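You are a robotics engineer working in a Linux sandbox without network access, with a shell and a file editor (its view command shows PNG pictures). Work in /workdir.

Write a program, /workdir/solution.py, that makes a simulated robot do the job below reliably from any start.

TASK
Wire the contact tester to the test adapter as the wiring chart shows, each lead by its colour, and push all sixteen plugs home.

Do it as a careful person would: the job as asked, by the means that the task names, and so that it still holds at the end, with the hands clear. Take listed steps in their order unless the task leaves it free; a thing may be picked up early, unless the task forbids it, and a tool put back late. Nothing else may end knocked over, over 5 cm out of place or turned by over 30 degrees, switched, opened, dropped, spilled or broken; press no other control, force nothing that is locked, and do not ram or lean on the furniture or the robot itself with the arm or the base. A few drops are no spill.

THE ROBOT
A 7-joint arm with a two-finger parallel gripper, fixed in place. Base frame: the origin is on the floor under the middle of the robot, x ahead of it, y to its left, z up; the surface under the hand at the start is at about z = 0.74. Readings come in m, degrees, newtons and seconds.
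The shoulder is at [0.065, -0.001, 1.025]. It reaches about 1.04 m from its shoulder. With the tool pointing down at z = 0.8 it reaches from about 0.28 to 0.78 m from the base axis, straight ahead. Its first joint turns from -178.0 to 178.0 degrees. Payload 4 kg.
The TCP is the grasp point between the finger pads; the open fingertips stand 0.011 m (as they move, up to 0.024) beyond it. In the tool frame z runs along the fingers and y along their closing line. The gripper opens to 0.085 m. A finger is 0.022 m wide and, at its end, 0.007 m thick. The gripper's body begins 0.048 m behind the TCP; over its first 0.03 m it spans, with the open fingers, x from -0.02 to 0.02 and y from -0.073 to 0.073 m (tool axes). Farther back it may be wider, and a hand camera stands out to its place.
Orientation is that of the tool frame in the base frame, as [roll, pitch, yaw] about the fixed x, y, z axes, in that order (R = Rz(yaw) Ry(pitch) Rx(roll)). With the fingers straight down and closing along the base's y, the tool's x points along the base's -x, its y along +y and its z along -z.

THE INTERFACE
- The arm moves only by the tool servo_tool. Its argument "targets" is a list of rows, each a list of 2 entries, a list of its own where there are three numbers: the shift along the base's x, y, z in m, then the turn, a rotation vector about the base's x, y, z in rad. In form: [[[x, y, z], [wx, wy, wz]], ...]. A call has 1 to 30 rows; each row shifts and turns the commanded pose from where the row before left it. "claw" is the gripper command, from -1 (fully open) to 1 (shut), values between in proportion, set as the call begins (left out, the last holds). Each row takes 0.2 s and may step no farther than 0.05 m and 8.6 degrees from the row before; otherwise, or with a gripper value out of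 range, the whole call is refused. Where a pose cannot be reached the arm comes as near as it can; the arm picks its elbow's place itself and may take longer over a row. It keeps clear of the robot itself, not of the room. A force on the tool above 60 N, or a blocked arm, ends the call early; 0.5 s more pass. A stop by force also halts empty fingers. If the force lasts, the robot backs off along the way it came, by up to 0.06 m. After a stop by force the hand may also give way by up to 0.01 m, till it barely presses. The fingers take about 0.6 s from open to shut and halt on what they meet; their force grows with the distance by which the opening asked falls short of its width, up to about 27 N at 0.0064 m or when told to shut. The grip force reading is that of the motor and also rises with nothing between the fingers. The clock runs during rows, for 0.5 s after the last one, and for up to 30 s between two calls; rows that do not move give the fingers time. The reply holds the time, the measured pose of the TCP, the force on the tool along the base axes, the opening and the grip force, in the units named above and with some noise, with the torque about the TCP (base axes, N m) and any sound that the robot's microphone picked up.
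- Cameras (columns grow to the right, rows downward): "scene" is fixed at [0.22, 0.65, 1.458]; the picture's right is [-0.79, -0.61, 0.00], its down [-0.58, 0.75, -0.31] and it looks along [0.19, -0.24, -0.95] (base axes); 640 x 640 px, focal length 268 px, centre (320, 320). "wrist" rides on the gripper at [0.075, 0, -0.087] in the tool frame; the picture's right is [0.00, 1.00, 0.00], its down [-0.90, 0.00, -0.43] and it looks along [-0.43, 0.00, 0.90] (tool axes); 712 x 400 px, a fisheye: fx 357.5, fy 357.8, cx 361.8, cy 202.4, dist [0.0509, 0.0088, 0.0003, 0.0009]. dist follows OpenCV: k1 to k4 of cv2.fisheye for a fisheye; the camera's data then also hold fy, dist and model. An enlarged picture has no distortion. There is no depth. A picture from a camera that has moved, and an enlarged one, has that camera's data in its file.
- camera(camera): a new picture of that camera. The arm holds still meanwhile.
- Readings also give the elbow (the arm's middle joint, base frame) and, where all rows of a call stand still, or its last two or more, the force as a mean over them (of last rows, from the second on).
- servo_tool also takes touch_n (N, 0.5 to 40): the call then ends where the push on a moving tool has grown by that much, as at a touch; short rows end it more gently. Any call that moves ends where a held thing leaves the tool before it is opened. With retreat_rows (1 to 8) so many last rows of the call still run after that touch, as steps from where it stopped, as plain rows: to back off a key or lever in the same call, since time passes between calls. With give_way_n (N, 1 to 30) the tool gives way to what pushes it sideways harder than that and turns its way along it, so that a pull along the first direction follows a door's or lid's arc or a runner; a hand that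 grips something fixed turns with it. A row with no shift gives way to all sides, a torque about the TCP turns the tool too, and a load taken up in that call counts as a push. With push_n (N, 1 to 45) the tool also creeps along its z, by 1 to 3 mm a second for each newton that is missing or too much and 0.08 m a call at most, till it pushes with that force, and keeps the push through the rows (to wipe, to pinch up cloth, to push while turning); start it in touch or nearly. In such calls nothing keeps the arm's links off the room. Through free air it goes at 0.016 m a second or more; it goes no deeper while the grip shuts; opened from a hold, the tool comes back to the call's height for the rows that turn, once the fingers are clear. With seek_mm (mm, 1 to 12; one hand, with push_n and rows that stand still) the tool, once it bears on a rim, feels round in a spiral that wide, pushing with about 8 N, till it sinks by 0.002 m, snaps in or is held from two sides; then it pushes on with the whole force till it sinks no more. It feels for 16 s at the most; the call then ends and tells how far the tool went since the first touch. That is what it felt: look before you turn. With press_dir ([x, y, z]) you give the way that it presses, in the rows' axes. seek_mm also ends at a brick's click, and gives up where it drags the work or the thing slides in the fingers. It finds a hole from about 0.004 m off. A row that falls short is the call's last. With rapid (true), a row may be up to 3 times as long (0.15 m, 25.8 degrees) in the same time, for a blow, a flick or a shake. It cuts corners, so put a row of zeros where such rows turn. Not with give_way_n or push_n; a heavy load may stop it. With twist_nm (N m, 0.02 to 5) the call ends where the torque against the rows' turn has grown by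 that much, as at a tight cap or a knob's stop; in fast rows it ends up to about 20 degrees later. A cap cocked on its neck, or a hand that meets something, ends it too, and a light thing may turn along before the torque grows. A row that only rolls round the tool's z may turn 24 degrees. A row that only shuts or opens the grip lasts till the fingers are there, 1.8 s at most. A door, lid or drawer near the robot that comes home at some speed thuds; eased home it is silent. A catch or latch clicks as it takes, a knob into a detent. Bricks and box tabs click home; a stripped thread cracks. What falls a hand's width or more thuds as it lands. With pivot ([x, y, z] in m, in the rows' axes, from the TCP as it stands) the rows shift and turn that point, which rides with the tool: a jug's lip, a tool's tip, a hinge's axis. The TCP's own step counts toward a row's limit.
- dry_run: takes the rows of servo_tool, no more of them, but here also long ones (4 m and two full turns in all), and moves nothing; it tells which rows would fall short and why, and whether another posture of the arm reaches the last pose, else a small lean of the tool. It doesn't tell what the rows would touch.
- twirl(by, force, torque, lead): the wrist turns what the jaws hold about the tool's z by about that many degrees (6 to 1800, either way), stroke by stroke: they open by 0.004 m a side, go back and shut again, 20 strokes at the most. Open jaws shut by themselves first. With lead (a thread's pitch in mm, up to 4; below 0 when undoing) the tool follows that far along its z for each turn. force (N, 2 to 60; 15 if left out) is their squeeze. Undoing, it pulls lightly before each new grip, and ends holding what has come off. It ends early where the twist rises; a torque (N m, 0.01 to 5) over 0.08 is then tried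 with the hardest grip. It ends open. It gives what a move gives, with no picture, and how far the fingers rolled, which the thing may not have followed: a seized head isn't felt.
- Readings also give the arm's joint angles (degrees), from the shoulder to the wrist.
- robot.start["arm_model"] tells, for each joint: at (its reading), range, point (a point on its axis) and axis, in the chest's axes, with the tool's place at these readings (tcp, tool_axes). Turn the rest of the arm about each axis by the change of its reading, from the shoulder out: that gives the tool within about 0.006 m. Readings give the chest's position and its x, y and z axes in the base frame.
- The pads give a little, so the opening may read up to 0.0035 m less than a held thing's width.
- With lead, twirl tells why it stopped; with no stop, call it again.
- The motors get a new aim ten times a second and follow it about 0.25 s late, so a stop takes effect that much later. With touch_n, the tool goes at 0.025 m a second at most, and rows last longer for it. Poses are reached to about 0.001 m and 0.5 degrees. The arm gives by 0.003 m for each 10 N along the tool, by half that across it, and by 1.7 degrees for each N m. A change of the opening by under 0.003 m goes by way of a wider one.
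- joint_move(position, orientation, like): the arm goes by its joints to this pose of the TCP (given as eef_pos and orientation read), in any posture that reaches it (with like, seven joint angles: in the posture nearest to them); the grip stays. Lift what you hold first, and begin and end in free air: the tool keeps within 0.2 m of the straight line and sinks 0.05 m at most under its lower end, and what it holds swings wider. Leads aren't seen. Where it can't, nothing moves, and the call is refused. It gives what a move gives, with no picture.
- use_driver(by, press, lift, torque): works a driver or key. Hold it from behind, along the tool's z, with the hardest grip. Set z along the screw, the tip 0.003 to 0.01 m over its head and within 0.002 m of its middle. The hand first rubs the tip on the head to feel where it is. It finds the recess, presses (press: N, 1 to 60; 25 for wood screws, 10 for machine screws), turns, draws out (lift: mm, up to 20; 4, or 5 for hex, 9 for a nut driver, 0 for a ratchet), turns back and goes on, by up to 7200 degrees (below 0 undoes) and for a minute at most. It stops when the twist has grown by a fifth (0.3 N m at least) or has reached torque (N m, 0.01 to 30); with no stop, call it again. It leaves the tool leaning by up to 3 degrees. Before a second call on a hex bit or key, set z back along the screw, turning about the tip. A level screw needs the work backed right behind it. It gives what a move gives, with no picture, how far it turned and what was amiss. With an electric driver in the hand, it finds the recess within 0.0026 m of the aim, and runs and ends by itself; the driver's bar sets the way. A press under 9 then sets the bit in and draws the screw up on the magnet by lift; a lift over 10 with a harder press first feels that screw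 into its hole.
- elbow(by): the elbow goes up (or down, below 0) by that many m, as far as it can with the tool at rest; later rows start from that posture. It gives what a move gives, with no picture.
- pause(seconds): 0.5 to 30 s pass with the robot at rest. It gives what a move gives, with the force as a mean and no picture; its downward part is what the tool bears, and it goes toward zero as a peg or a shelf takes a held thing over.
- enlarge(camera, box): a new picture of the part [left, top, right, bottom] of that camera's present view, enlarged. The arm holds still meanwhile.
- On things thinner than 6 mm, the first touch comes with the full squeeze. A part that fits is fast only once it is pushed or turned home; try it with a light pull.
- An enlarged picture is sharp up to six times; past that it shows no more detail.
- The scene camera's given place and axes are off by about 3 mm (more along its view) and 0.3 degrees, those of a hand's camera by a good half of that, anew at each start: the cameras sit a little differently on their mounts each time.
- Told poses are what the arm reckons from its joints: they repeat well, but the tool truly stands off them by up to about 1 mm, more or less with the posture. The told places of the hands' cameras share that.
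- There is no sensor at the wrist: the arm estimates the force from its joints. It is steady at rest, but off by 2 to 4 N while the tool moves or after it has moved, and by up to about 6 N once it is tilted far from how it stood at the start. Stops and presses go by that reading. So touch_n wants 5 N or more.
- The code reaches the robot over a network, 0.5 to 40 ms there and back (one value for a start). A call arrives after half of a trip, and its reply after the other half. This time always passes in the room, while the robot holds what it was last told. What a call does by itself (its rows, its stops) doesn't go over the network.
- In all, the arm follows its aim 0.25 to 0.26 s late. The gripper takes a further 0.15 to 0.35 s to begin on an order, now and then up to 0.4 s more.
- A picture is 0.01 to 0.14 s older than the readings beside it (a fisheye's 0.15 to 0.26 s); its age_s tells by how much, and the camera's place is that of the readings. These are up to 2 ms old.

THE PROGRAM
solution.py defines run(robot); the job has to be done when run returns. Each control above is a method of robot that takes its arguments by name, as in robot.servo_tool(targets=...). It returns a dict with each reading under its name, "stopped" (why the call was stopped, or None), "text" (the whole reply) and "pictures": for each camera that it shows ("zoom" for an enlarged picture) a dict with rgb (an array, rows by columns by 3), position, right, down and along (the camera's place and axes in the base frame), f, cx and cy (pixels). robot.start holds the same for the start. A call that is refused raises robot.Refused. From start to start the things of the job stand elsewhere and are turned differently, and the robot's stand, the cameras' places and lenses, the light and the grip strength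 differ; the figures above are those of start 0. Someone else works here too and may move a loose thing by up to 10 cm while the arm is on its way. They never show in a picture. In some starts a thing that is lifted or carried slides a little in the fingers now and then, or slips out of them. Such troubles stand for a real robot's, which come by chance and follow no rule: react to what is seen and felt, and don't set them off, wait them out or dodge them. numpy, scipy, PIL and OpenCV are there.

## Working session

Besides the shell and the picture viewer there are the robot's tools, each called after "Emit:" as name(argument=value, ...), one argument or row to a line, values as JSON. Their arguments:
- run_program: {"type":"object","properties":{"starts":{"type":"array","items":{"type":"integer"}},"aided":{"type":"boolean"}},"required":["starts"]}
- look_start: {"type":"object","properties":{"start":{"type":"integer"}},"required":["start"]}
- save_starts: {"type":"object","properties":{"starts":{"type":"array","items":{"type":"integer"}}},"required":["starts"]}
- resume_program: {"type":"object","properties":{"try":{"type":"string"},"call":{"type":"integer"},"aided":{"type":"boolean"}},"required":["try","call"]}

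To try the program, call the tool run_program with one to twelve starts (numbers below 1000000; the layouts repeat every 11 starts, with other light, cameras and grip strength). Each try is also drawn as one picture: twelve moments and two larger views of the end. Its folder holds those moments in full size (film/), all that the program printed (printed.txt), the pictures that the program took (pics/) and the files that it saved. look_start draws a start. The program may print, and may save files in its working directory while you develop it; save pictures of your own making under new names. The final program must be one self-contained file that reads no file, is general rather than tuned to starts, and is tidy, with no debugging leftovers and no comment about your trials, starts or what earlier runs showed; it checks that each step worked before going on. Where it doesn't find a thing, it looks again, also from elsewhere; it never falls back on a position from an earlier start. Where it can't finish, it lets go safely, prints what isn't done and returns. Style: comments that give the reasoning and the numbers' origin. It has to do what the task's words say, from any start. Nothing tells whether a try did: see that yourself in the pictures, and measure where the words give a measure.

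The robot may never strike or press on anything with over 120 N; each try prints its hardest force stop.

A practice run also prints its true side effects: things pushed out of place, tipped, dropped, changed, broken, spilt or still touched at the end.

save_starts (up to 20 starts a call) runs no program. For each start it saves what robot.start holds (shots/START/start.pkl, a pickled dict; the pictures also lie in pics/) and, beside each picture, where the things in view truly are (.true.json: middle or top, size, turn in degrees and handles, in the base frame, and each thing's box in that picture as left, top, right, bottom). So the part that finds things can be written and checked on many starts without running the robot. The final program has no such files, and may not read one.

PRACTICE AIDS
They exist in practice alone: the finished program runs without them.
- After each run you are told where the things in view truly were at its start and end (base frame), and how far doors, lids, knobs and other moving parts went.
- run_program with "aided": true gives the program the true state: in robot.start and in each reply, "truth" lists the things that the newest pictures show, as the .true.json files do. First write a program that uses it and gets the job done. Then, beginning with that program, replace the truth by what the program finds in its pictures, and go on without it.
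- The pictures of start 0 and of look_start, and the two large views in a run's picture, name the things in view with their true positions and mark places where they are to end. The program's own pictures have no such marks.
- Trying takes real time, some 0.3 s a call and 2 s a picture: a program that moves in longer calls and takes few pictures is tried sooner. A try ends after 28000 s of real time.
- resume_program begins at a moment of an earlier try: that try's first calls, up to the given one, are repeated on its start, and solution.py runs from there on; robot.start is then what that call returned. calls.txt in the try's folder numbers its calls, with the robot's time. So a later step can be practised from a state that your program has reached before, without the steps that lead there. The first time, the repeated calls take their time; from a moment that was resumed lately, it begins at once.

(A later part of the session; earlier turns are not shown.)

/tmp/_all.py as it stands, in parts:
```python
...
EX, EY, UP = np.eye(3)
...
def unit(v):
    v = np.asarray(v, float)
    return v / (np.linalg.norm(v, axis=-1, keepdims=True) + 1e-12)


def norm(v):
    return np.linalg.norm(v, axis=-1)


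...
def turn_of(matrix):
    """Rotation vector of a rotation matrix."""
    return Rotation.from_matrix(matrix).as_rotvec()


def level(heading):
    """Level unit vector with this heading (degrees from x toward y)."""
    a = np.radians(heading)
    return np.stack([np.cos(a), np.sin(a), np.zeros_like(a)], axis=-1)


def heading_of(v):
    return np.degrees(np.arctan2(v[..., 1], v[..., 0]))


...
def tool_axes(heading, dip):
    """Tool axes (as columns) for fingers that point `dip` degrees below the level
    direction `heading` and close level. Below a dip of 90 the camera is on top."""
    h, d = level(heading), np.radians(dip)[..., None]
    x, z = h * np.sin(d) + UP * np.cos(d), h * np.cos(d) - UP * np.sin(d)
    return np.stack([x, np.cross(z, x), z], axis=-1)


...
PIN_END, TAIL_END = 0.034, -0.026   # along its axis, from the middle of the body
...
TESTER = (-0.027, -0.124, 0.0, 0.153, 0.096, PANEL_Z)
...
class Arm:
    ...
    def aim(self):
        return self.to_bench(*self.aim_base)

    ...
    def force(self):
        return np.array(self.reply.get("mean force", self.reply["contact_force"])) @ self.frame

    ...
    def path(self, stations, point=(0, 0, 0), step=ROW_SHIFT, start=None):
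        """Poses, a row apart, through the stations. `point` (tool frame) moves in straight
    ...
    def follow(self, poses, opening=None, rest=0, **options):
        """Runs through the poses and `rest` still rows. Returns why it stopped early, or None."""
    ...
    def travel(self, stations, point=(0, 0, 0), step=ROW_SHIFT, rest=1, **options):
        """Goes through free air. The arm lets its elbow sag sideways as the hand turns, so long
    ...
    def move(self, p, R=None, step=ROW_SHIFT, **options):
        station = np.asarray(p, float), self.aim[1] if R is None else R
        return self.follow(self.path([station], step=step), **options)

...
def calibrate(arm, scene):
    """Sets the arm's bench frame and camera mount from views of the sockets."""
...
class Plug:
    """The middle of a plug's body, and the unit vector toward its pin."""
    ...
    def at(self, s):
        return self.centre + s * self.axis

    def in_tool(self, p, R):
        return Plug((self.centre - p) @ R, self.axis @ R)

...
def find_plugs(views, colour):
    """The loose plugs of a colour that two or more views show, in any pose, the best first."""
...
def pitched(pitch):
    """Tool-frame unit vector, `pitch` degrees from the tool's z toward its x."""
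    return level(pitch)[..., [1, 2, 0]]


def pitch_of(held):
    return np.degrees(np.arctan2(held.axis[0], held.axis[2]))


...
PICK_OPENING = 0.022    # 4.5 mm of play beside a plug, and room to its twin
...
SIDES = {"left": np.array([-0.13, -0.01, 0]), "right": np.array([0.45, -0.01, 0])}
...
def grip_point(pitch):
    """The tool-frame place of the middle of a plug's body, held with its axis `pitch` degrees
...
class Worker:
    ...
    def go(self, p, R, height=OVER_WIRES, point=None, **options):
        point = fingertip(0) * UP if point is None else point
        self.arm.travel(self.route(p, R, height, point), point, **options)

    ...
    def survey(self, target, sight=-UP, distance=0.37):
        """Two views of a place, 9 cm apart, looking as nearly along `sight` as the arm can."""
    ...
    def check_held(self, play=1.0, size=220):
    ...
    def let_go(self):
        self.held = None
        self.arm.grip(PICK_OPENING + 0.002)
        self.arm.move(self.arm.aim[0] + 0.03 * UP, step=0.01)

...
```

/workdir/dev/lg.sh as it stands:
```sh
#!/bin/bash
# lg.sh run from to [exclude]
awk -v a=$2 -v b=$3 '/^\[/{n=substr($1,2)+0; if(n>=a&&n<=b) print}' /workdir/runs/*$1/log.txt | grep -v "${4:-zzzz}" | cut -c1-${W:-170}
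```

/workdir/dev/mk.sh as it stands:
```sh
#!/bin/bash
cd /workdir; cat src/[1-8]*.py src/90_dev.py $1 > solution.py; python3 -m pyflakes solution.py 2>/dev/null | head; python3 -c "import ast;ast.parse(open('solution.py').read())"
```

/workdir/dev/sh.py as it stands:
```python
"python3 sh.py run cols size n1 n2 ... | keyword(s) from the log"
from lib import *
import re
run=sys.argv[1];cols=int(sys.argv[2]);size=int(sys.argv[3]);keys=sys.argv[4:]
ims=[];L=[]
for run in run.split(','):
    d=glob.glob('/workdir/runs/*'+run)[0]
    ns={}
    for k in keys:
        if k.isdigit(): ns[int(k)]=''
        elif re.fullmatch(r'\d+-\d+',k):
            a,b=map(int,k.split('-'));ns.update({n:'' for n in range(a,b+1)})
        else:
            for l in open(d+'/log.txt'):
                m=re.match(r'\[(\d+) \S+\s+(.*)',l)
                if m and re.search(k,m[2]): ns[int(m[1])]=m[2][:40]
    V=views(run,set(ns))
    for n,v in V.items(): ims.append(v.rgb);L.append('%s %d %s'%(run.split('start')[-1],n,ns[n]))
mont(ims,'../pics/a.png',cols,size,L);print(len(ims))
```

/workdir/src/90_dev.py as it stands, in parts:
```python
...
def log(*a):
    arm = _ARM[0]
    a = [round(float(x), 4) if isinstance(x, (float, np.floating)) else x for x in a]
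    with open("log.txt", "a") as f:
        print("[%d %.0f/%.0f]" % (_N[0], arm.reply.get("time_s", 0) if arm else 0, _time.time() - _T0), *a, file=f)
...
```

View /workdir/pics/a.png

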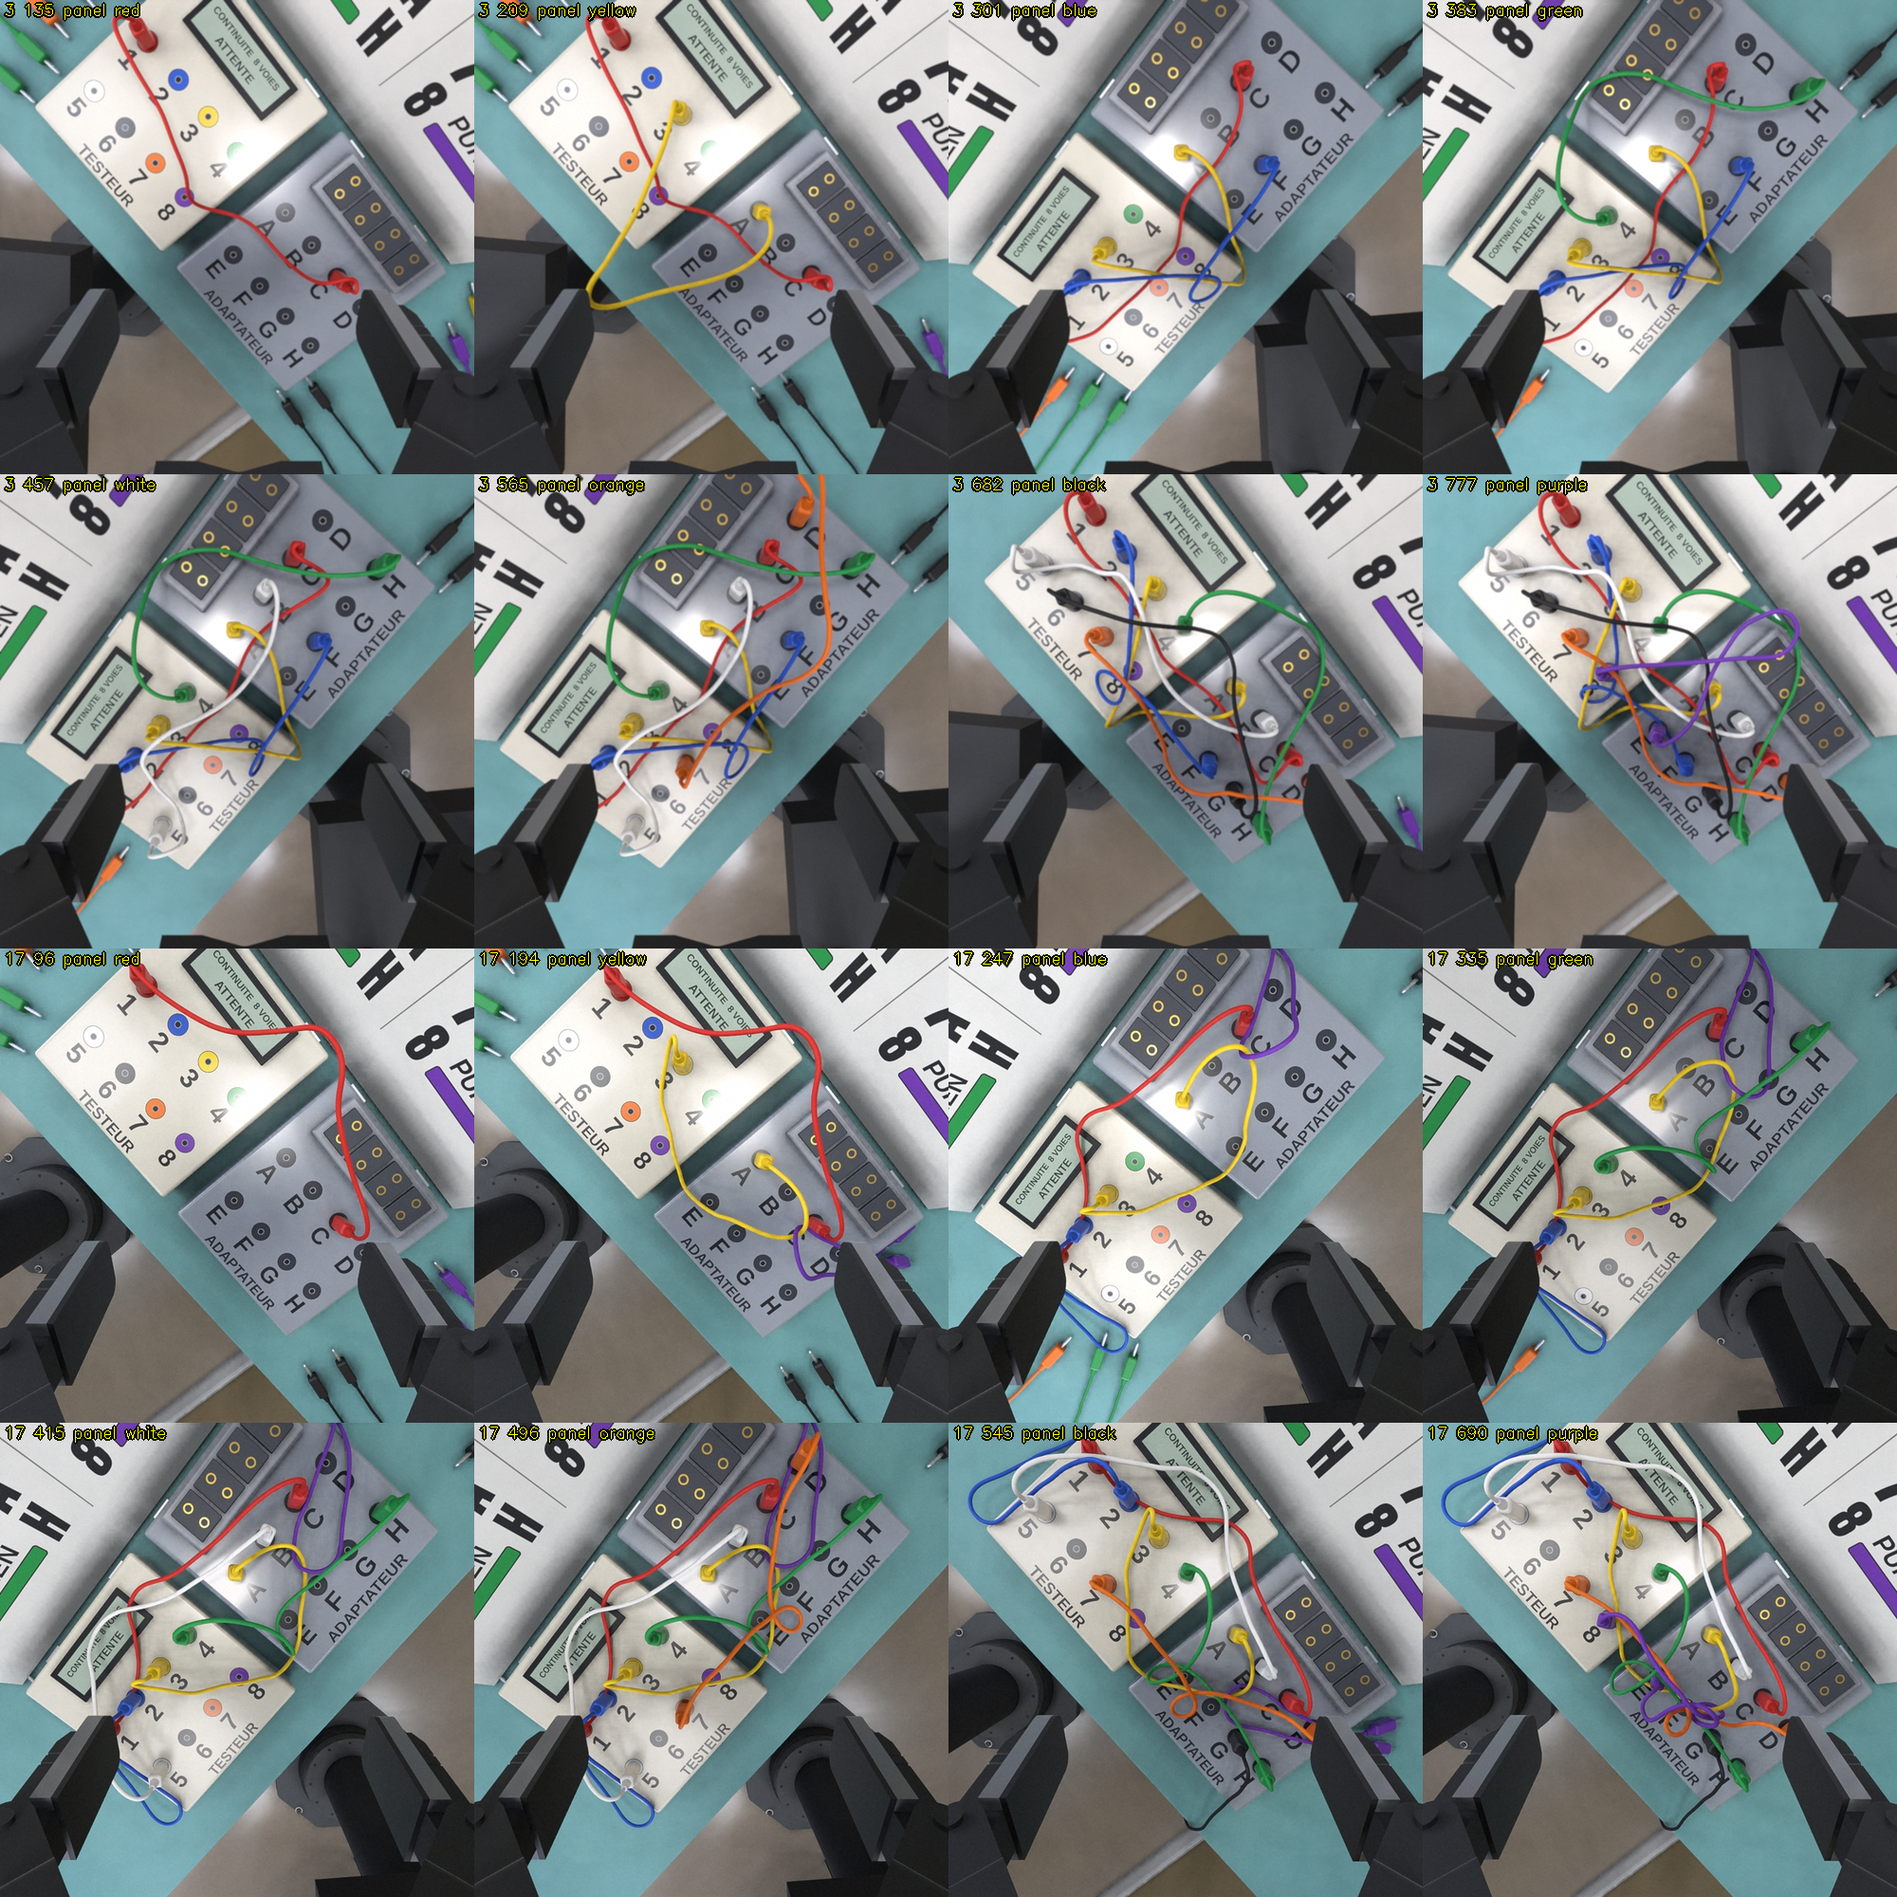

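```bash
cd /workdir/dev; ./lg.sh 011_start1 200 245 "peck\|via\|survey"; ./lg.sh 011_start1 425 440 "via"; ./lg.sh 011_start3 440 457 via; grep -h "swivelled" ../runs/011_start{0,1}/log.txt | cut -c1-120 | head -40
```

```text
[201 279/503]   gripped 0.0132 [-0.0015 -0.0015 -0.0007] [ 1.4661 -1.2063 -1.61  ] [ 44.8  55.7 -27.2  81.2  39.   36.3 -28.4]
[203 280/507]   lifted
[203 280/507]   swivel 0.066 2.2287 74.601
[207 290/531]   swivelled [-19.6897  -3.4534  -0.7885] [-18.4523  -1.6622  -3.    ] 55.6865 0.0128
[209 292/535]   held [ 1.4 -0.2 21.9] 57.7 0.64 moved [ 3.5 -0.2 -1.7] 2.0 0.0128
[209 292/535]   swivel 0.066 1.4285 57.6615
[211 297/545]   swivelled [-16.3093  -2.3528  -2.2143] [-11.3137  -0.022   -3.1   ] 48.0129 0.0128
[213 299/549]   held [ 1.2 -0.3 22.1] 56.2 0.63 moved [ 3.2  0.  -4.2] 8.2 0.0128
[213 299/549]   stance F -75.0 1.0 -1.1687
[221 315/586]   over
[223 317/591]   held [ 1.1 -0.3 22.3] 57.0 0.8 moved [ 0.1  0.  -0.2] 0.9 0.0128
[223 317/591]   ring None
[233 328/615]   push [  1.7   0.1 -17.5] [ 6.6 -0.8  1.5] snap True 0.0128
[237 331/622] RESULT blue F home
[243 342/634] panel blue
[428 591/1035]   peck [0.7 0.3 0. ] [ 1.4  1.5 -6.7] [3.3 0.4 4.9] False
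[429 593/1041]   push [  1.    3.  -15.2] [3.  1.3 2.5]  True 0.0128
[433 597/1050] RESULT white B NOT HOME
[437 604/1055] panel white
[437 604/1055] survey [-0.13 -0.01  0.  ] 30.0 75.0 0.307
[440 596/1022]   held [-12.7  -0.4  36.8] 36.7 0.41 moved [-0.2  0.   1.5] 5.8 0.0127
[440 596/1022]   ring None
[444 600/1030]   peck [-0.5  0.   0. ] [-0.3  0.5 -0.9] [-0.8  1.3  3.2] True
[449 605/1040]   peck [-0.1  0.1  0. ] [-0.9  0.8 -6.3] [-1.5  3.3  8.6] False
[450 607/1044]   push [ -2.4   1.1 -11.1] [-2.3  2.6  3.2]  True 0.0127
[454 610/1052] RESULT white B NOT HOME
[457 616/1057] panel white
[457 616/1058] survey [-0.13 -0.01  0.  ] 20.0 75.0 0.1519
[25 41/58]   swivelled [3.7212 0.1245 0.2268] [ 6.0102  0.0849 -0.4   ] 25.8267 0.013
[67 102/160]   swivelled [ 2.5524 -2.7448  2.6512] [7.3526 0.583  0.9   ] 23.7326 0.013
[108 156/258]   swivelled [11.2504 -0.9428  3.8077] [11.5263 -0.185   2.    ] 38.6768 0.013
[112 163/274]   swivelled [ 7.4825 -0.5826  1.443 ] [ 7.4228  0.7953 -0.6   ] 32.6232 0.013
[189 264/453]   swivelled [-2.0208 -0.9516  1.6915] [-5.3045  0.4825  1.9   ] 22.3006 0.013
[276 377/695]   swivelled [-3.6137 -0.1769  0.8847] [-6.8588 -0.0869 -0.6   ] 25.6885 0.013
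[319 432/801]   swivelled [-7.368  -0.6804  1.8216] [-9.1934  0.4026  1.    ] 32.4243 0.013
[323 439/817]   swivelled [-6.1407  0.2996 -0.1379] [-9.2659  1.1802  0.3   ] 30.4448 0.013
[381 533/950]   swivelled [-5.1624 -1.4524 -0.552 ] [-5.3028 -0.2246 -0.3   ] 27.9502 0.013
[470 658/1118]   swivelled [-3.2363 -1.2539  0.9467] [-6.3653  0.5507  0.7   ] 24.3368 0.013
[511 715/1204]   swivelled [1.4448 0.5776 0.4624] [ 6.0828 -0.6928 -0.1   ] 22.449 0.013
[549 763/1265]   swivelled [5.9586 0.0949 3.7046] [11.1729 -0.2565  2.6   ] 29.516 0.013
[591 816/1337]   swivelled [0.9341 0.1515 0.2387] [1.6927 1.8425 0.2   ] 21.1275 0.013
[632 875/1453]   swivelled [6.6818 0.5055 0.8706] [8.9065 1.2938 1.1   ] 30.5336 0.013
[61 90/158]   swivelled [ 6.2962 -3.4123  1.9448] [ 7.7793 -0.5506  2.1   ] 30.3738 0.0128
[65 97/174]   swivelled [ 4.3035 -3.1879 -0.0372] [ 6.1533 -0.7659 -2.    ] 26.5628 0.0128
[161 229/402]   swivelled [-11.0712  -2.4204  -0.6241] [-11.8058  -1.5079  -2.    ] 38.2379 0.0128
[165 236/420]   swivelled [-9.5419 -1.8116 -0.9836] [-10.3951   0.3333  -2.4   ] 35.5414 0.0128
[207 290/531]   swivelled [-19.6897  -3.4534  -0.7885] [-18.4523  -1.6622  -3.    ] 55.6865 0.0128
[211 297/545]   swivelled [-16.3093  -2.3528  -2.2143] [-11.3137  -0.022   -3.1   ] 48.0129 0.0128
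[301 424/797]   swivelled [-16.3147  -4.8556  -1.6199] [-24.6773  -0.4016  -6.1   ] 49.8407 0.0128
[305 431/814]   swivelled [-13.1355  -3.2433   0.8517] [-18.9513   0.3874   0.    ] 43.5099 0.0128
[348 488/898]   swivelled [-0.7244 -0.496   0.4916] [ 0.4951 -0.0697 -1.9   ] 19.8461 0.0128
[410 570/990]   swivelled [-5.6575 -1.6971 -0.1439] [-4.7375 -0.0799 -1.1   ] 28.6301 0.0128
[491 674/1125]   swivelled [-21.459   -3.1895  -1.1206] [-21.6377   0.0993  -3.5   ] 61.1961 0.0128
[495 681/1136]   swivelled [-15.0578  -2.7791  -0.3926] [-15.1277  -2.2922  -1.7   ] 46.1688 0.0128
[567 771/1267]   swivelled [-9.8866 -2.0253  0.4837] [-10.6741  -1.6471  -0.4   ] 36.9658 0.0128
[571 778/1277]   swivelled [-8.7165 -1.1547 -1.7802] [-10.1807  -0.8683  -2.1   ] 34.5196 0.0128
[630 862/1390]   swivelled [1.7259 0.0856 0.0458] [3.3927 0.7137 0.1   ] 21.2429 0.0128
[656 903/1448]   swivelled [ 3.8763 -1.6139 -0.9439] [ 6.783   2.7002 -0.2   ] 27.1652 0.0128
[695 958/1528]   swivelled [ 4.0207 -2.2507  1.0179] [6.5054 0.0127 1.7   ] 25.7019 0.0128
```

```bash
cd /workdir/dev; python3 sh.py 011_start1 4 480 203 209 213 303 307 350 424 425 426 433 493 632; sed -n 200,213p ../runs/011_start1/calls.txt | cut -c1-250
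```

```text
9
200 278.1 s servo_tool
201 279.2 s servo_tool
202 280.4 s servo_tool
203 280.4 s enlarge
204 282.6 s servo_tool
205 284.1 s elbow
206 286.4 s servo_tool
207 290.1 s servo_tool
208 291.7 s servo_tool
209 291.7 s enlarge
210 293.5 s servo_tool
211 297.2 s servo_tool
212 298.7 s servo_tool
213 298.8 s enlarge
```

View /workdir/pics/a.png

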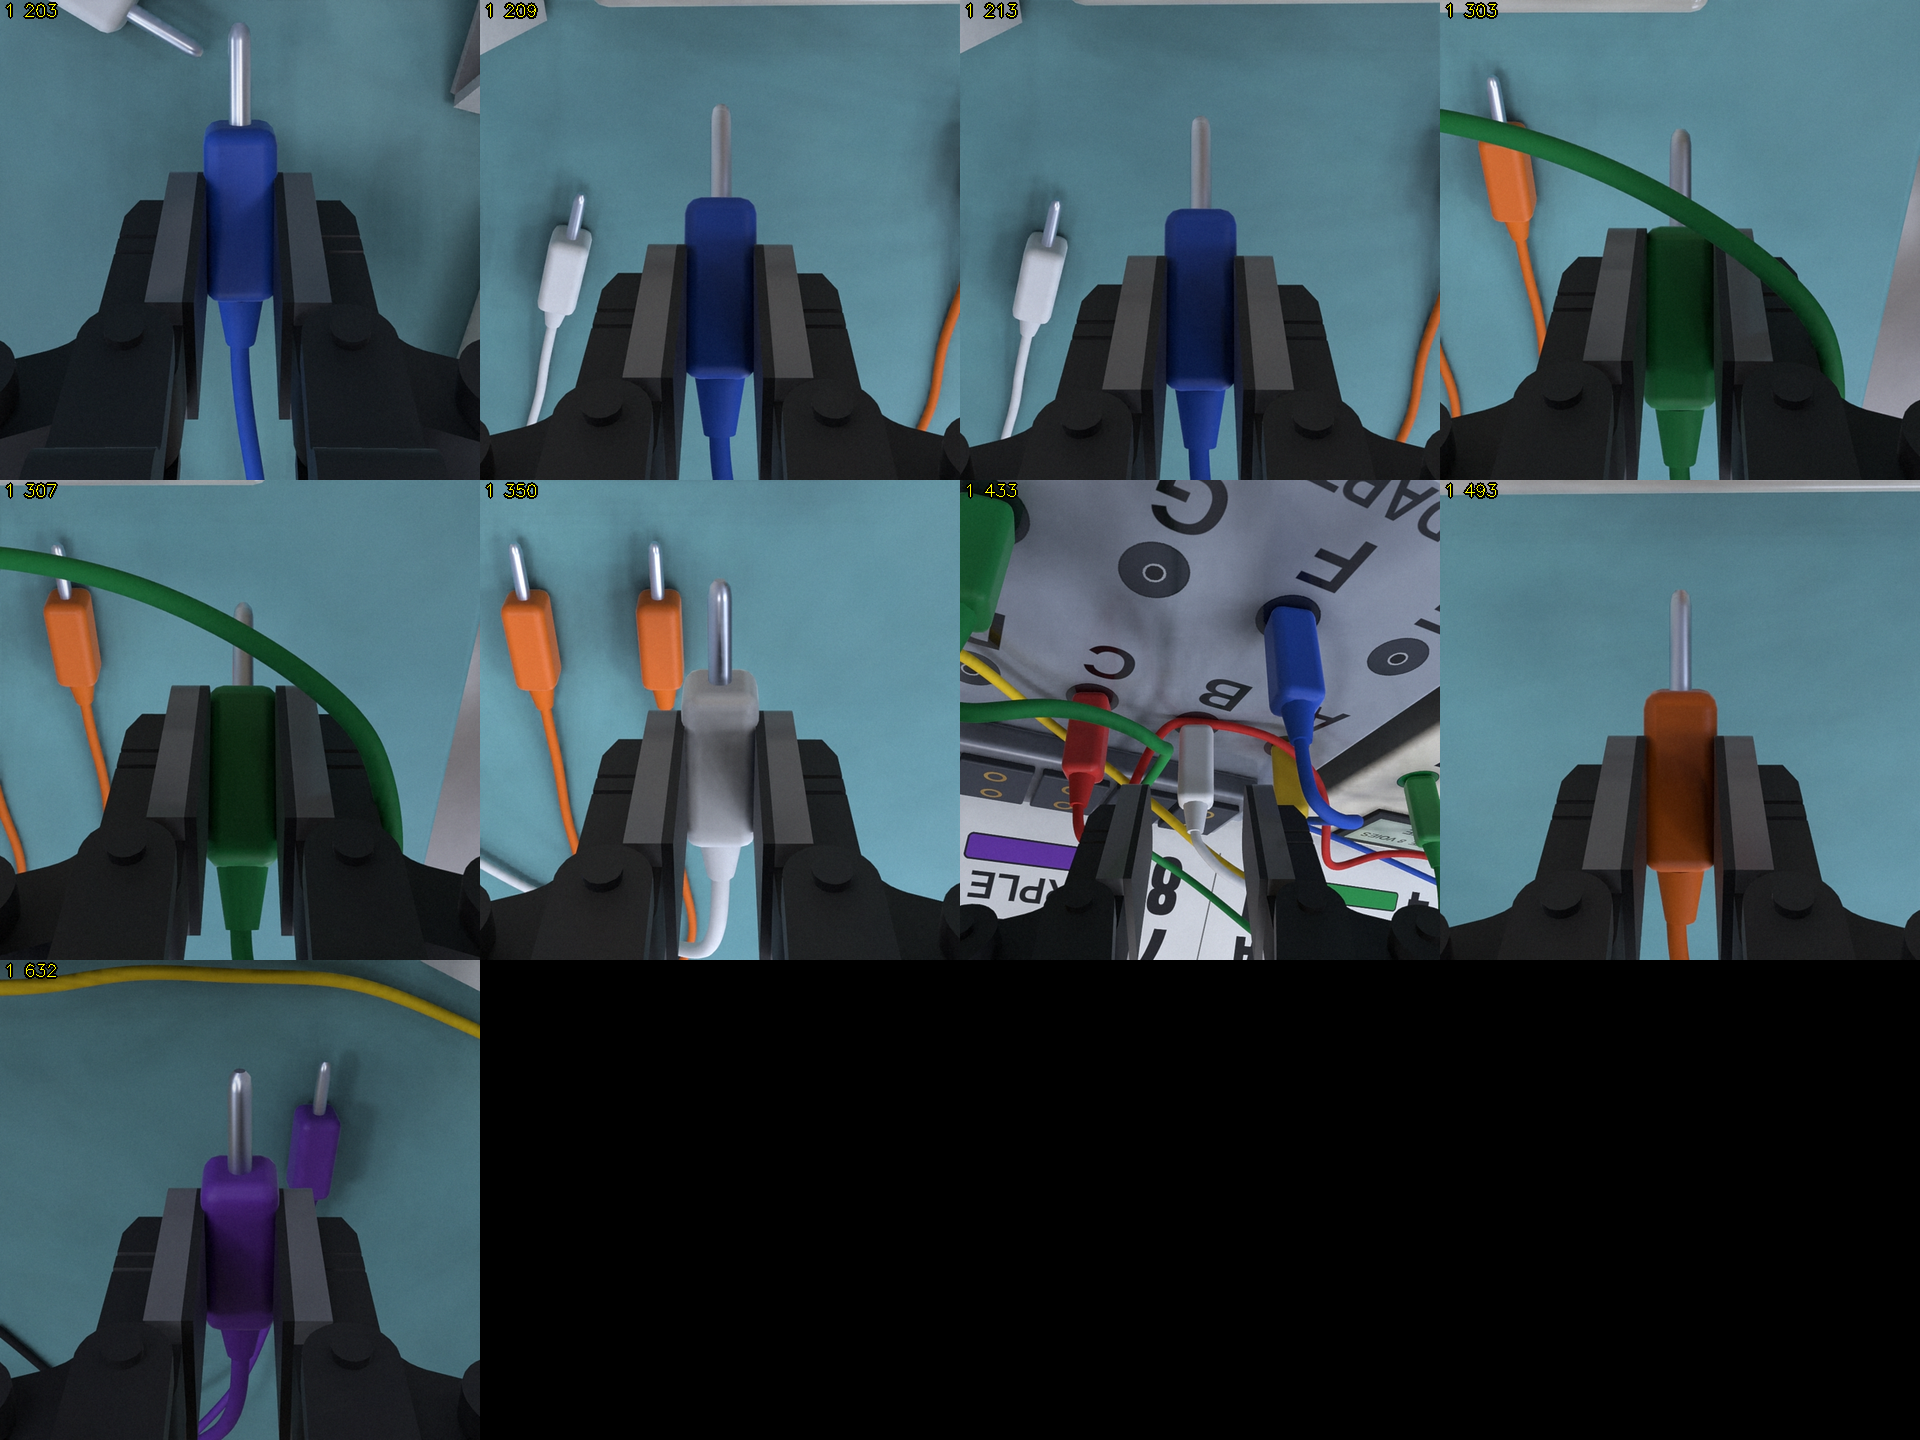

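```bash
cd /workdir; cat > dev/e8.py <<'EOF'
def st(arm,tag):
    (p,R),(a,A)=arm.pose,arm.aim
    log(tag,((p-a)*1000).round(1),np.degrees(turn_of(R@A.T)).round(1),arm.force.round(1),(np.array(arm.reply['moment'])@arm.frame).round(2),arm.opening,arm.reply['finger_force'])
def swiv(w,y,mode):
    arm,held=w.arm,w.held
    x,heading=TESTER[0],0.0
    into=level(heading)
    pivot,t=held.at(-0.004),np.linspace(0,1,11)
    pitch=pitch_of(held)+t*(10-pitch_of(held))
    first=np.clip(pitch[0]-35,12,32)
    R=tool_axes(heading+0*t,90+first+t*(-10-first))
    tips=pivot+(PIN_END+0.004)*pitched(pitch)
    give=np.minimum(t*0.012,0.003)[:,None]*into
    p=np.array([x,y,0.036])+give-np.einsum("nij,nj->ni",R,tips)
    w.go(p[0]-0.012*into,R[0],height=0.06,point=tips[0],step=0.03)
    st(arm,' before'); log(arm.joints)
    if mode=='loosen':
        arm.follow([],opening=arm.opening-0.0033,rest=3); st(arm,' loosened')
        w.check_held()
    for i in range(len(t)):
        arm.follow(arm.path([(p[i],R[i])],step=0.006)); st(arm,'  %.0f'%pitch[i])
    arm.follow([],rest=4);st(arm,' rest'); log(arm.reply['text'][:600])
    arm.travel([(p[-1]-0.016*into,R[-1]),(p[-1]-0.03*into+0.025*UP,R[-1])],step=0.015,opening=0)
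    w.held=Plug(pivot+0.004*pitched(15.),pitched(15.))
    try: w.check_held(2)
    except Trouble as e: log(e)
    w.go(np.array([-0.25,y,0.05]),tool_axes(0.,90.),height=0.03);w.let_go()
def run(robot):
    arm=Arm(robot)
    calibrate(arm,robot.start['pictures']['scene'])
    w=Worker(arm)
    R=tool_axes(0.,90.)
    w.go(np.array([TESTER[0]-0.016,0.03,0.064]),R,opening=0)
    for i in range(8):
        arm.move(arm.aim[0]+0.002*EX,rest=2);st(arm,'wall %d'%i)
        if norm(arm.force)>20: break
    arm.move(np.array([TESTER[0]-0.02,0.03,0.064]))
    for colour,mode,y in [('blue','full',0.03),('orange','light',-0.03),('green','loosen',-0.09)]:
        views=w.survey(SIDES['left']);plug=find_plugs(views,colour)[0]
        R=tool_axes(heading_of(plug.axis),75.);p=plug.centre-R@grip_point(75.)
        w.go(p+0.015*UP,R,opening=PICK_OPENING);arm.move(p,R,step=0.004,touch_n=6)
        arm.follow([],opening=0.0112 if mode=='light' else 0,rest=3);st(arm,colour+mode)
        held=plug.in_tool(*arm.pose);w.held=Plug(held.centre*[1,0,1],unit(held.axis*[1,0,1]))
        arm.move(arm.aim[0]+0.03*UP,step=0.015,rest=1);w.check_held()
        swiv(w,y,mode)
EOF
dev/mk.sh dev/e8.py
```

```text
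(no output)
```

Emit:
run_program(
  starts=[1],
)

```text
start 1: the program crashed; ended at 86 s after 71 calls; force stops 0; side effects: wt orange lead b is still touched; picture: runs/012_start1/film.png
truly, at the start (base frame, m): red test lead middle [0.719, -0.014, 0.744]; red test plug middle [0.652, 0.09, 0.746], turned -164.0 degrees; red test plug middle [0.689, 0.107, 0.746], turned 155.0 degrees; blue test lead middle [0.273, 0.61, 0.743]; blue test plug middle [0.343, 0.508, 0.746], turned 136.0 degrees; blue test plug middle [0.372, 0.536, 0.746], turned 133.0 degrees; yellow test lead middle [0.88, 0.135, 0.743]; yellow test plug middle [0.798, 0.227, 0.746], turned 134.0 degrees; yellow test plug middle [0.831, 0.249, 0.746], turned 120.0 degrees; green test lead middle [0.136, 0.559, 0.743]; green test plug middle [0.189, 0.447, 0.746], turned 130.0 degrees; green test plug middle [0.222, 0.47, 0.746], turned 120.0 degrees; white test lead middle [0.342, 0.727, 0.743]; white test plug middle [0.382, 0.61, 0.746], turned 124.0 degrees; white test plug middle [0.418, 0.629, 0.746], turned 114.0 degrees; black test lead middle [0.699, -0.077, 0.744]
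truly, at the end (base frame, m): red test lead middle [0.719, -0.014, 0.744]; red test plug middle [0.652, 0.09, 0.746], turned -164.0 degrees; red test plug middle [0.689, 0.107, 0.746], turned 155.0 degrees; blue test lead middle [0.139, 0.667, 0.743]; blue test plug middle [0.246, 0.595, 0.746], turned 147.0 degrees; blue test plug middle [0.247, 0.627, 0.746], turned -14.0 degrees; yellow test lead middle [0.88, 0.135, 0.743]; yellow test plug middle [0.798, 0.227, 0.746], turned 134.0 degrees; yellow test plug middle [0.831, 0.249, 0.746], turned 120.0 degrees; green test lead middle [0.136, 0.559, 0.743]; green test plug middle [0.189, 0.447, 0.746], turned 130.0 degrees; green test plug middle [0.222, 0.47, 0.746], turned 120.0 degrees; white test lead middle [0.342, 0.727, 0.743]; white test plug middle [0.382, 0.61, 0.746], turned 124.0 degrees; white test plug middle [0.418, 0.629, 0.746], turned 114.0 degrees; black test lead middle [0.699, -0.077, 0.744]
Traceback (most recent call last):
  File "solution.py", line 1324, in run
    swiv(w,y,mode)
    ~~~~^^^^^^^^^^
  File "solution.py", line 1306, in swiv
    w.go(np.array([-0.25,y,0.05]),tool_axes(0.,90.),height=0.03);w.let_go()
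    ~~~~^^^^^^^^^^^^^^^^^^^^^^^^^^^^^^^^^^^^^^^^^^^^^^^^^^^^^^^^
  File "solution.py", line 928, in go
    self.arm.travel(self.route(p, R, height, point), point, **options)
    ~~~~~~~~~~~~~~~^^^^^^^^^^^^^^^^^^^^^^^^^^^^^^^^^^^^^^^^^^^^^^^^^^^
  File "solution.py", line 372, in travel
    raise Trouble(f"the arm didn't get there ({stopped or 'it fell short'})")
<run_path>.Trouble: the arm didn't get there (it fell short)
```

```bash
cd /workdir; cut -c1-700 runs/012_start1/log.txt
```

```text
[0 0/0] wall 12:16:52
[2 6/7]    offs [ 0.1  0.3  0.  -0.   0.   0. ]
[5 9/10]    offs [-0.7  0.2 -0.3  0.1 -0.3 -0.1 -0.1  0.3  0.1]
[8 13/13]    offs [-1.5  0.4 -0.6  0.1 -0.4 -0.   0.   0.   0.1 -0.1  0.3 -0.1]
[8 13/14] fingers [ 0.0769 -0.0002 -0.0871] [ 0.0754  0.0011 -0.0877] 0.6664
[8 13/14]    offs [ 0.9  3.7  0.3  0.3  0.  -0.1  0.1 -0.1  0.1 -0.5  0.  -0.1]
[8 13/14] calib 42 0.1214 [0.392  0.4326 0.7397] -45.1175 [ 0.0722 -0.5405  0.2852]
[11 20/17] wall 0 [ 0.1 -0.5 -0.4] [ 0.  -0.1  0. ] [ 3.1  1.3 -0. ] [-0.28  0.53 -0.01] 0.0 36.0
[12 21/17] wall 1 [-0.1 -0.3 -0.4] [ 0.  -0.1  0. ] [ 2.5  1.2 -0.3] [-0.23  0.4  -0.01] 0.0 36.5
[13 22/18] wall 2 [-0.4  0.  -0.4] [ 0.  -0.1  0. ] [ 2.5  1.2 -0.8] [-0.26  0.49 -0.01] 0.0 35.8
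[14 23/18] wall 3 [-2.4 -0.2 -0.3] [0.1 0.1 0.1] [-0.2  1.6 -0.4] [-0.23  0.44  0.08] 0.0 35.6
[15 24/19] wall 4 [-4.4 -0.2 -0.3] [0.1 0.2 0.2] [-2.   1.7 -0.5] [-0.26  0.43  0.1 ] 0.0 36.2
[16 25/20] wall 5 [-6.3 -0.2 -0.3] [0.2 0.4 0.3] [-3.9  2.3 -0.3] [-0.21  0.57  0.14] 0.0 35.9
[17 26/20] wall 6 [-8.2 -0.2 -0.3] [0.1 0.6 0.4] [-6.6  1.6 -1. ] [-0.28  0.59  0.11] 0.0 36.4
[18 28/21] wall 7 [-10.2  -0.2  -0.2] [0.1 0.7 0.4] [-8.3  1.2 -0.7] [-0.2   0.57  0.05] 0.0 35.8
[19 28/21] survey [-0.13 -0.01  0.  ] 30.0 75.0 -0.1216
[26 38/29] bluefull [ 0.1 -0.6 -0.3] [ 0.1 -0.1  0.1] [ 1.7 -0.4  1.5] [0.02 0.4  0.24] 0.0132 44.7
[28 39/32]   held [-0.6 -0.3 18. ] 73.6 0.41 moved [ 1.2 -0.4 -2.7] -1.3 0.0132
[29 42/34]  before [ 0.4 -0.1 -0.8] [-0.1 -0.   0.1] [0.6 0.1 0.3] [-0.1  -0.14  0.15] 0.0128 44.9
[29 42/34] [ 38.1  52.5  -4.9  78.2 -34.1  56.9 -65.3]
[30 43/35]   74 [ 0.5 -0.  -0.7] [-0.1  0.  -0. ] [ 1.1 -0.7 -1.3] [-0.32  0.12 -0.01] 0.0128 45.2
[31 44/36]   67 [-2.2 -0.  -0.2] [0.2 0.2 0.1] [-0.5  0.2 -0.1] [-0.16  0.29 -0.06] 0.0128 44.6
[32 45/37]   61 [-5.7 -1.5 -1.2] [-0.   0.8  0.3] [-5.8  0.1 -3.7] [0.19 0.49 0.05] 0.0128 45.2
[33 46/38]   55 [-9.1 -1.7 -1.9] [-0.   1.1  0.5] [-8.5  0.3 -4.5] [0.01 0.83 0.02] 0.0128 45.1
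[34 46/39]   48 [-11.4  -2.2  -2.3] [-0.2  1.5  0.6] [-10.9   0.7  -5.6] [0.06 0.88 0.09] 0.0128 44.8
[35 47/40]   42 [-14.1  -2.7  -3.2] [-0.2  1.5  0.9] [-13.9   1.5  -4.7] [-0.04  0.98  0.09] 0.0128 44.6
[36 48/40]   35 [-16.4  -3.   -3.1] [-0.2  1.6  0.9] [-16.5  -1.8  -6.2] [ 0.1   0.96 -0.11] 0.0128 45.1
[37 49/41]   29 [-0.4 -0.2 -0.6] [-0.1  0.2  0.1] [1.1 2.5 1.1] [-0.38  0.23  0.16] 0.0128 45.6
[38 50/42]   23 [-0.2  0.  -0.1] [ 0.1 -0.  -0.2] [ 2.5 -1.7 -0.2] [0.25 0.29 0.09] 0.0128 45.0
[39 50/43]   16 [ 0.6 -0.4 -1.1] [-0.  -0.1 -0.2] [ 3.9 -0.9  0.9] [0.17 0.62 0.1 ] 0.0128 45.5
[40 51/44]   10 [ 0.2 -0.4 -0.1] [-0.  -0.  -0.2] [ 2.9  0.5 -0.1] [-0.14  0.42  0.11] 0.0128 44.9
[41 52/45]  rest [-0.1 -0.5 -0.2] [-0.  -0.  -0.2] [ 2.5 -0.1 -0.3] [-0.04  0.4   0.09] 0.0128 44.9
[41 52/45] time_s: 52.3
eef_pos: [0.3876, 0.4785, 0.8285]
orientation: [-180.0, -10.0, -45.3]
contact_force: [1.4, -1.5, -0.3]
mean force: [1.69, -1.85, -0.26]
moment: [0.26, 0.31, 0.09]
gripper_width: 0.0128
finger_force: 44.9
joint angles: [70.8, 50.9, 20.6, 71.4, -6.9, 62.0, -99.1]
elbow: [0.1731, 0.308, 1.2881]
joints allow a turn about the tool's z of: [100.0, -310.0]
chest position: [-0.0, 0.0, 1.0249]
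chest axes: [[1.0, 0.0, 0.0], [0.0, 1.0, 0.0], [0.0, 0.0, 1.0]]
[43 54/49]   held [-9.7 -0.5 32.1] 30.6 0.4 moved [ 2.2 -0.5  7.9] 15.6 0.0128
[46 59/53] survey [-0.13 -0.01  0.  ] 20.0 75.0 0.0545
[53 68/60] orangelight [-0.3  0.1 -0.9] [-0.  -0.1 -0.1] [ 1.9 -1.1 -0.7] [0.25 0.4  0.29] 0.0132 6.9
[55 70/62]   held [-1.6 -0.2 22.6] 69.2 0.46 moved [-1.3 -0.2  4.8] -5.7 0.0132
[56 72/65]  before [-0.7 -0.4 -0.7] [ 0.   0.  -0.2] [ 3.1 -0.7 -0.5] [0.01 0.27 0.13] 0.0132 8.2
[56 72/65] [ 36.3  46.2  -5.5  92.2 -37.   50.9 -59.4]
[57 73/67]   69 [-3.6 -0.8  0.1] [ 0.1  0.3 -0. ] [-3.   0.8  0.7] [-0.11  0.3  -0.02] 0.0132 8.2
[58 74/67]   63 [-3.9 -1.1 -0.5] [0.2 0.8 0.2] [-4.2  0.4 -0.4] [-0.    0.14  0.1 ] 0.0128 8.1
[59 75/68]   57 [-4.2 -0.9 -0.1] [-0.   0.8  0.2] [-3.2  0.3 -0.5] [-0.14  0.42  0.07] 0.0128 8.5
[60 76/69]   51 [-2.4 -0.5 -0.7] [-0.2  0.4  0.2] [-2.8  0.7  0.6] [-0.25  0.19  0.01] 0.0128 8.0
[61 76/70]   46 [-1.7 -0.5 -0.7] [-0.3  0.5  0.2] [-2.  -1.9 -2.1] [ 0.06  0.25 -0.1 ] 0.0128 8.0
[62 77/71]   40 [-0.6 -0.3 -0.4] [-0.1 -0.   0. ] [-0.6 -0.1 -1.2] [-0.26  0.3   0.09] 0.0128 8.2
[63 78/72]   34 [-1.1 -0.2 -0.4] [0.1 0.2 0. ] [-0.8 -0.1 -0.6] [-0.14  0.33  0.  ] 0.0128 7.8
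[64 78/73]   28 [-0.5 -0.2 -0.7] [-0.1  0.1  0. ] [ 1.6 -0.7 -2.7] [-0.03  0.64  0.01] 0.0128 8.3
[65 79/74]   22 [-0.9 -0.   0.3] [-0.1 -0.1 -0.1] [0.3 0.  0.4] [-0.13  0.54  0.03] 0.0128 8.4
[66 80/75]   16 [-0.6 -0.2 -0.2] [ 0.1 -0.1 -0.1] [-1.5 -1.6  1.2] [0.16 0.27 0.17] 0.0128 8.3
[67 81/76]   10 [-0.5 -0.1 -0.2] [ 0.1 -0.  -0.2] [ 0.3 -1.1 -0.7] [0.1  0.35 0.15] 0.0128 8.1
[68 82/77]  rest [-0.6 -0.3 -0.4] [ 0.1 -0.2 -0.2] [-0.3 -0.5 -0.3] [0.03 0.35 0.16] 0.0128 7.4
[68 82/77] time_s: 81.9
eef_pos: [0.345, 0.4365, 0.8328]
orientation: [-179.9, -10.2, -45.3]
contact_force: [-0.3, 0.0, -0.3]
mean force: [-0.53, -0.13, -0.35]
moment: [0.27, 0.22, 0.16]
gripper_width: 0.0128
finger_force: 7.4
joint angles: [75.3, 44.2, 22.0, 85.7, -6.4, 54.8, -100.2]
elbow: [0.1412, 0.2839, 1.3252]
joints allow a turn about the tool's z of: [110.0, -320.0]
chest position: [-0.0, 0.0, 1.0249]
chest axes: [[1.0, 0.0, 0.0], [0.0, 1.0, 0.0], [0.0, 0.0, 1.0]]
[70 84/80]   held [-6.  -0.3 24.7] 6.9 0.66 moved [-6.3  0.2  0.6] -8.1 0.0128
[71 86/83] SHORT [-0.2495 -0.0282  0.0561] [-0.25 -0.03  0.05] [  85.    54.4   16.4   68.6  -14.9   59.2 -112.8] [ 7.0748 -1.824  11.8   ] time_s: 85.9
eef_pos: [0.196, 0.5894, 0.7958]
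orientation: [-179.9, -0.5, -45.3]
contact_force: [3.7, -6.3, 11.8]
moment: [0.0, 0.09, 0.07]
gripper_width: 0.0128
finger_force: 38.5
joint angles: [85.0, 54.4, 16.4, 68.6, -14.9, 59.2, -112.8]
elbow: [0.095, 0.3409, 1.2679]
joints allow a turn about th
```

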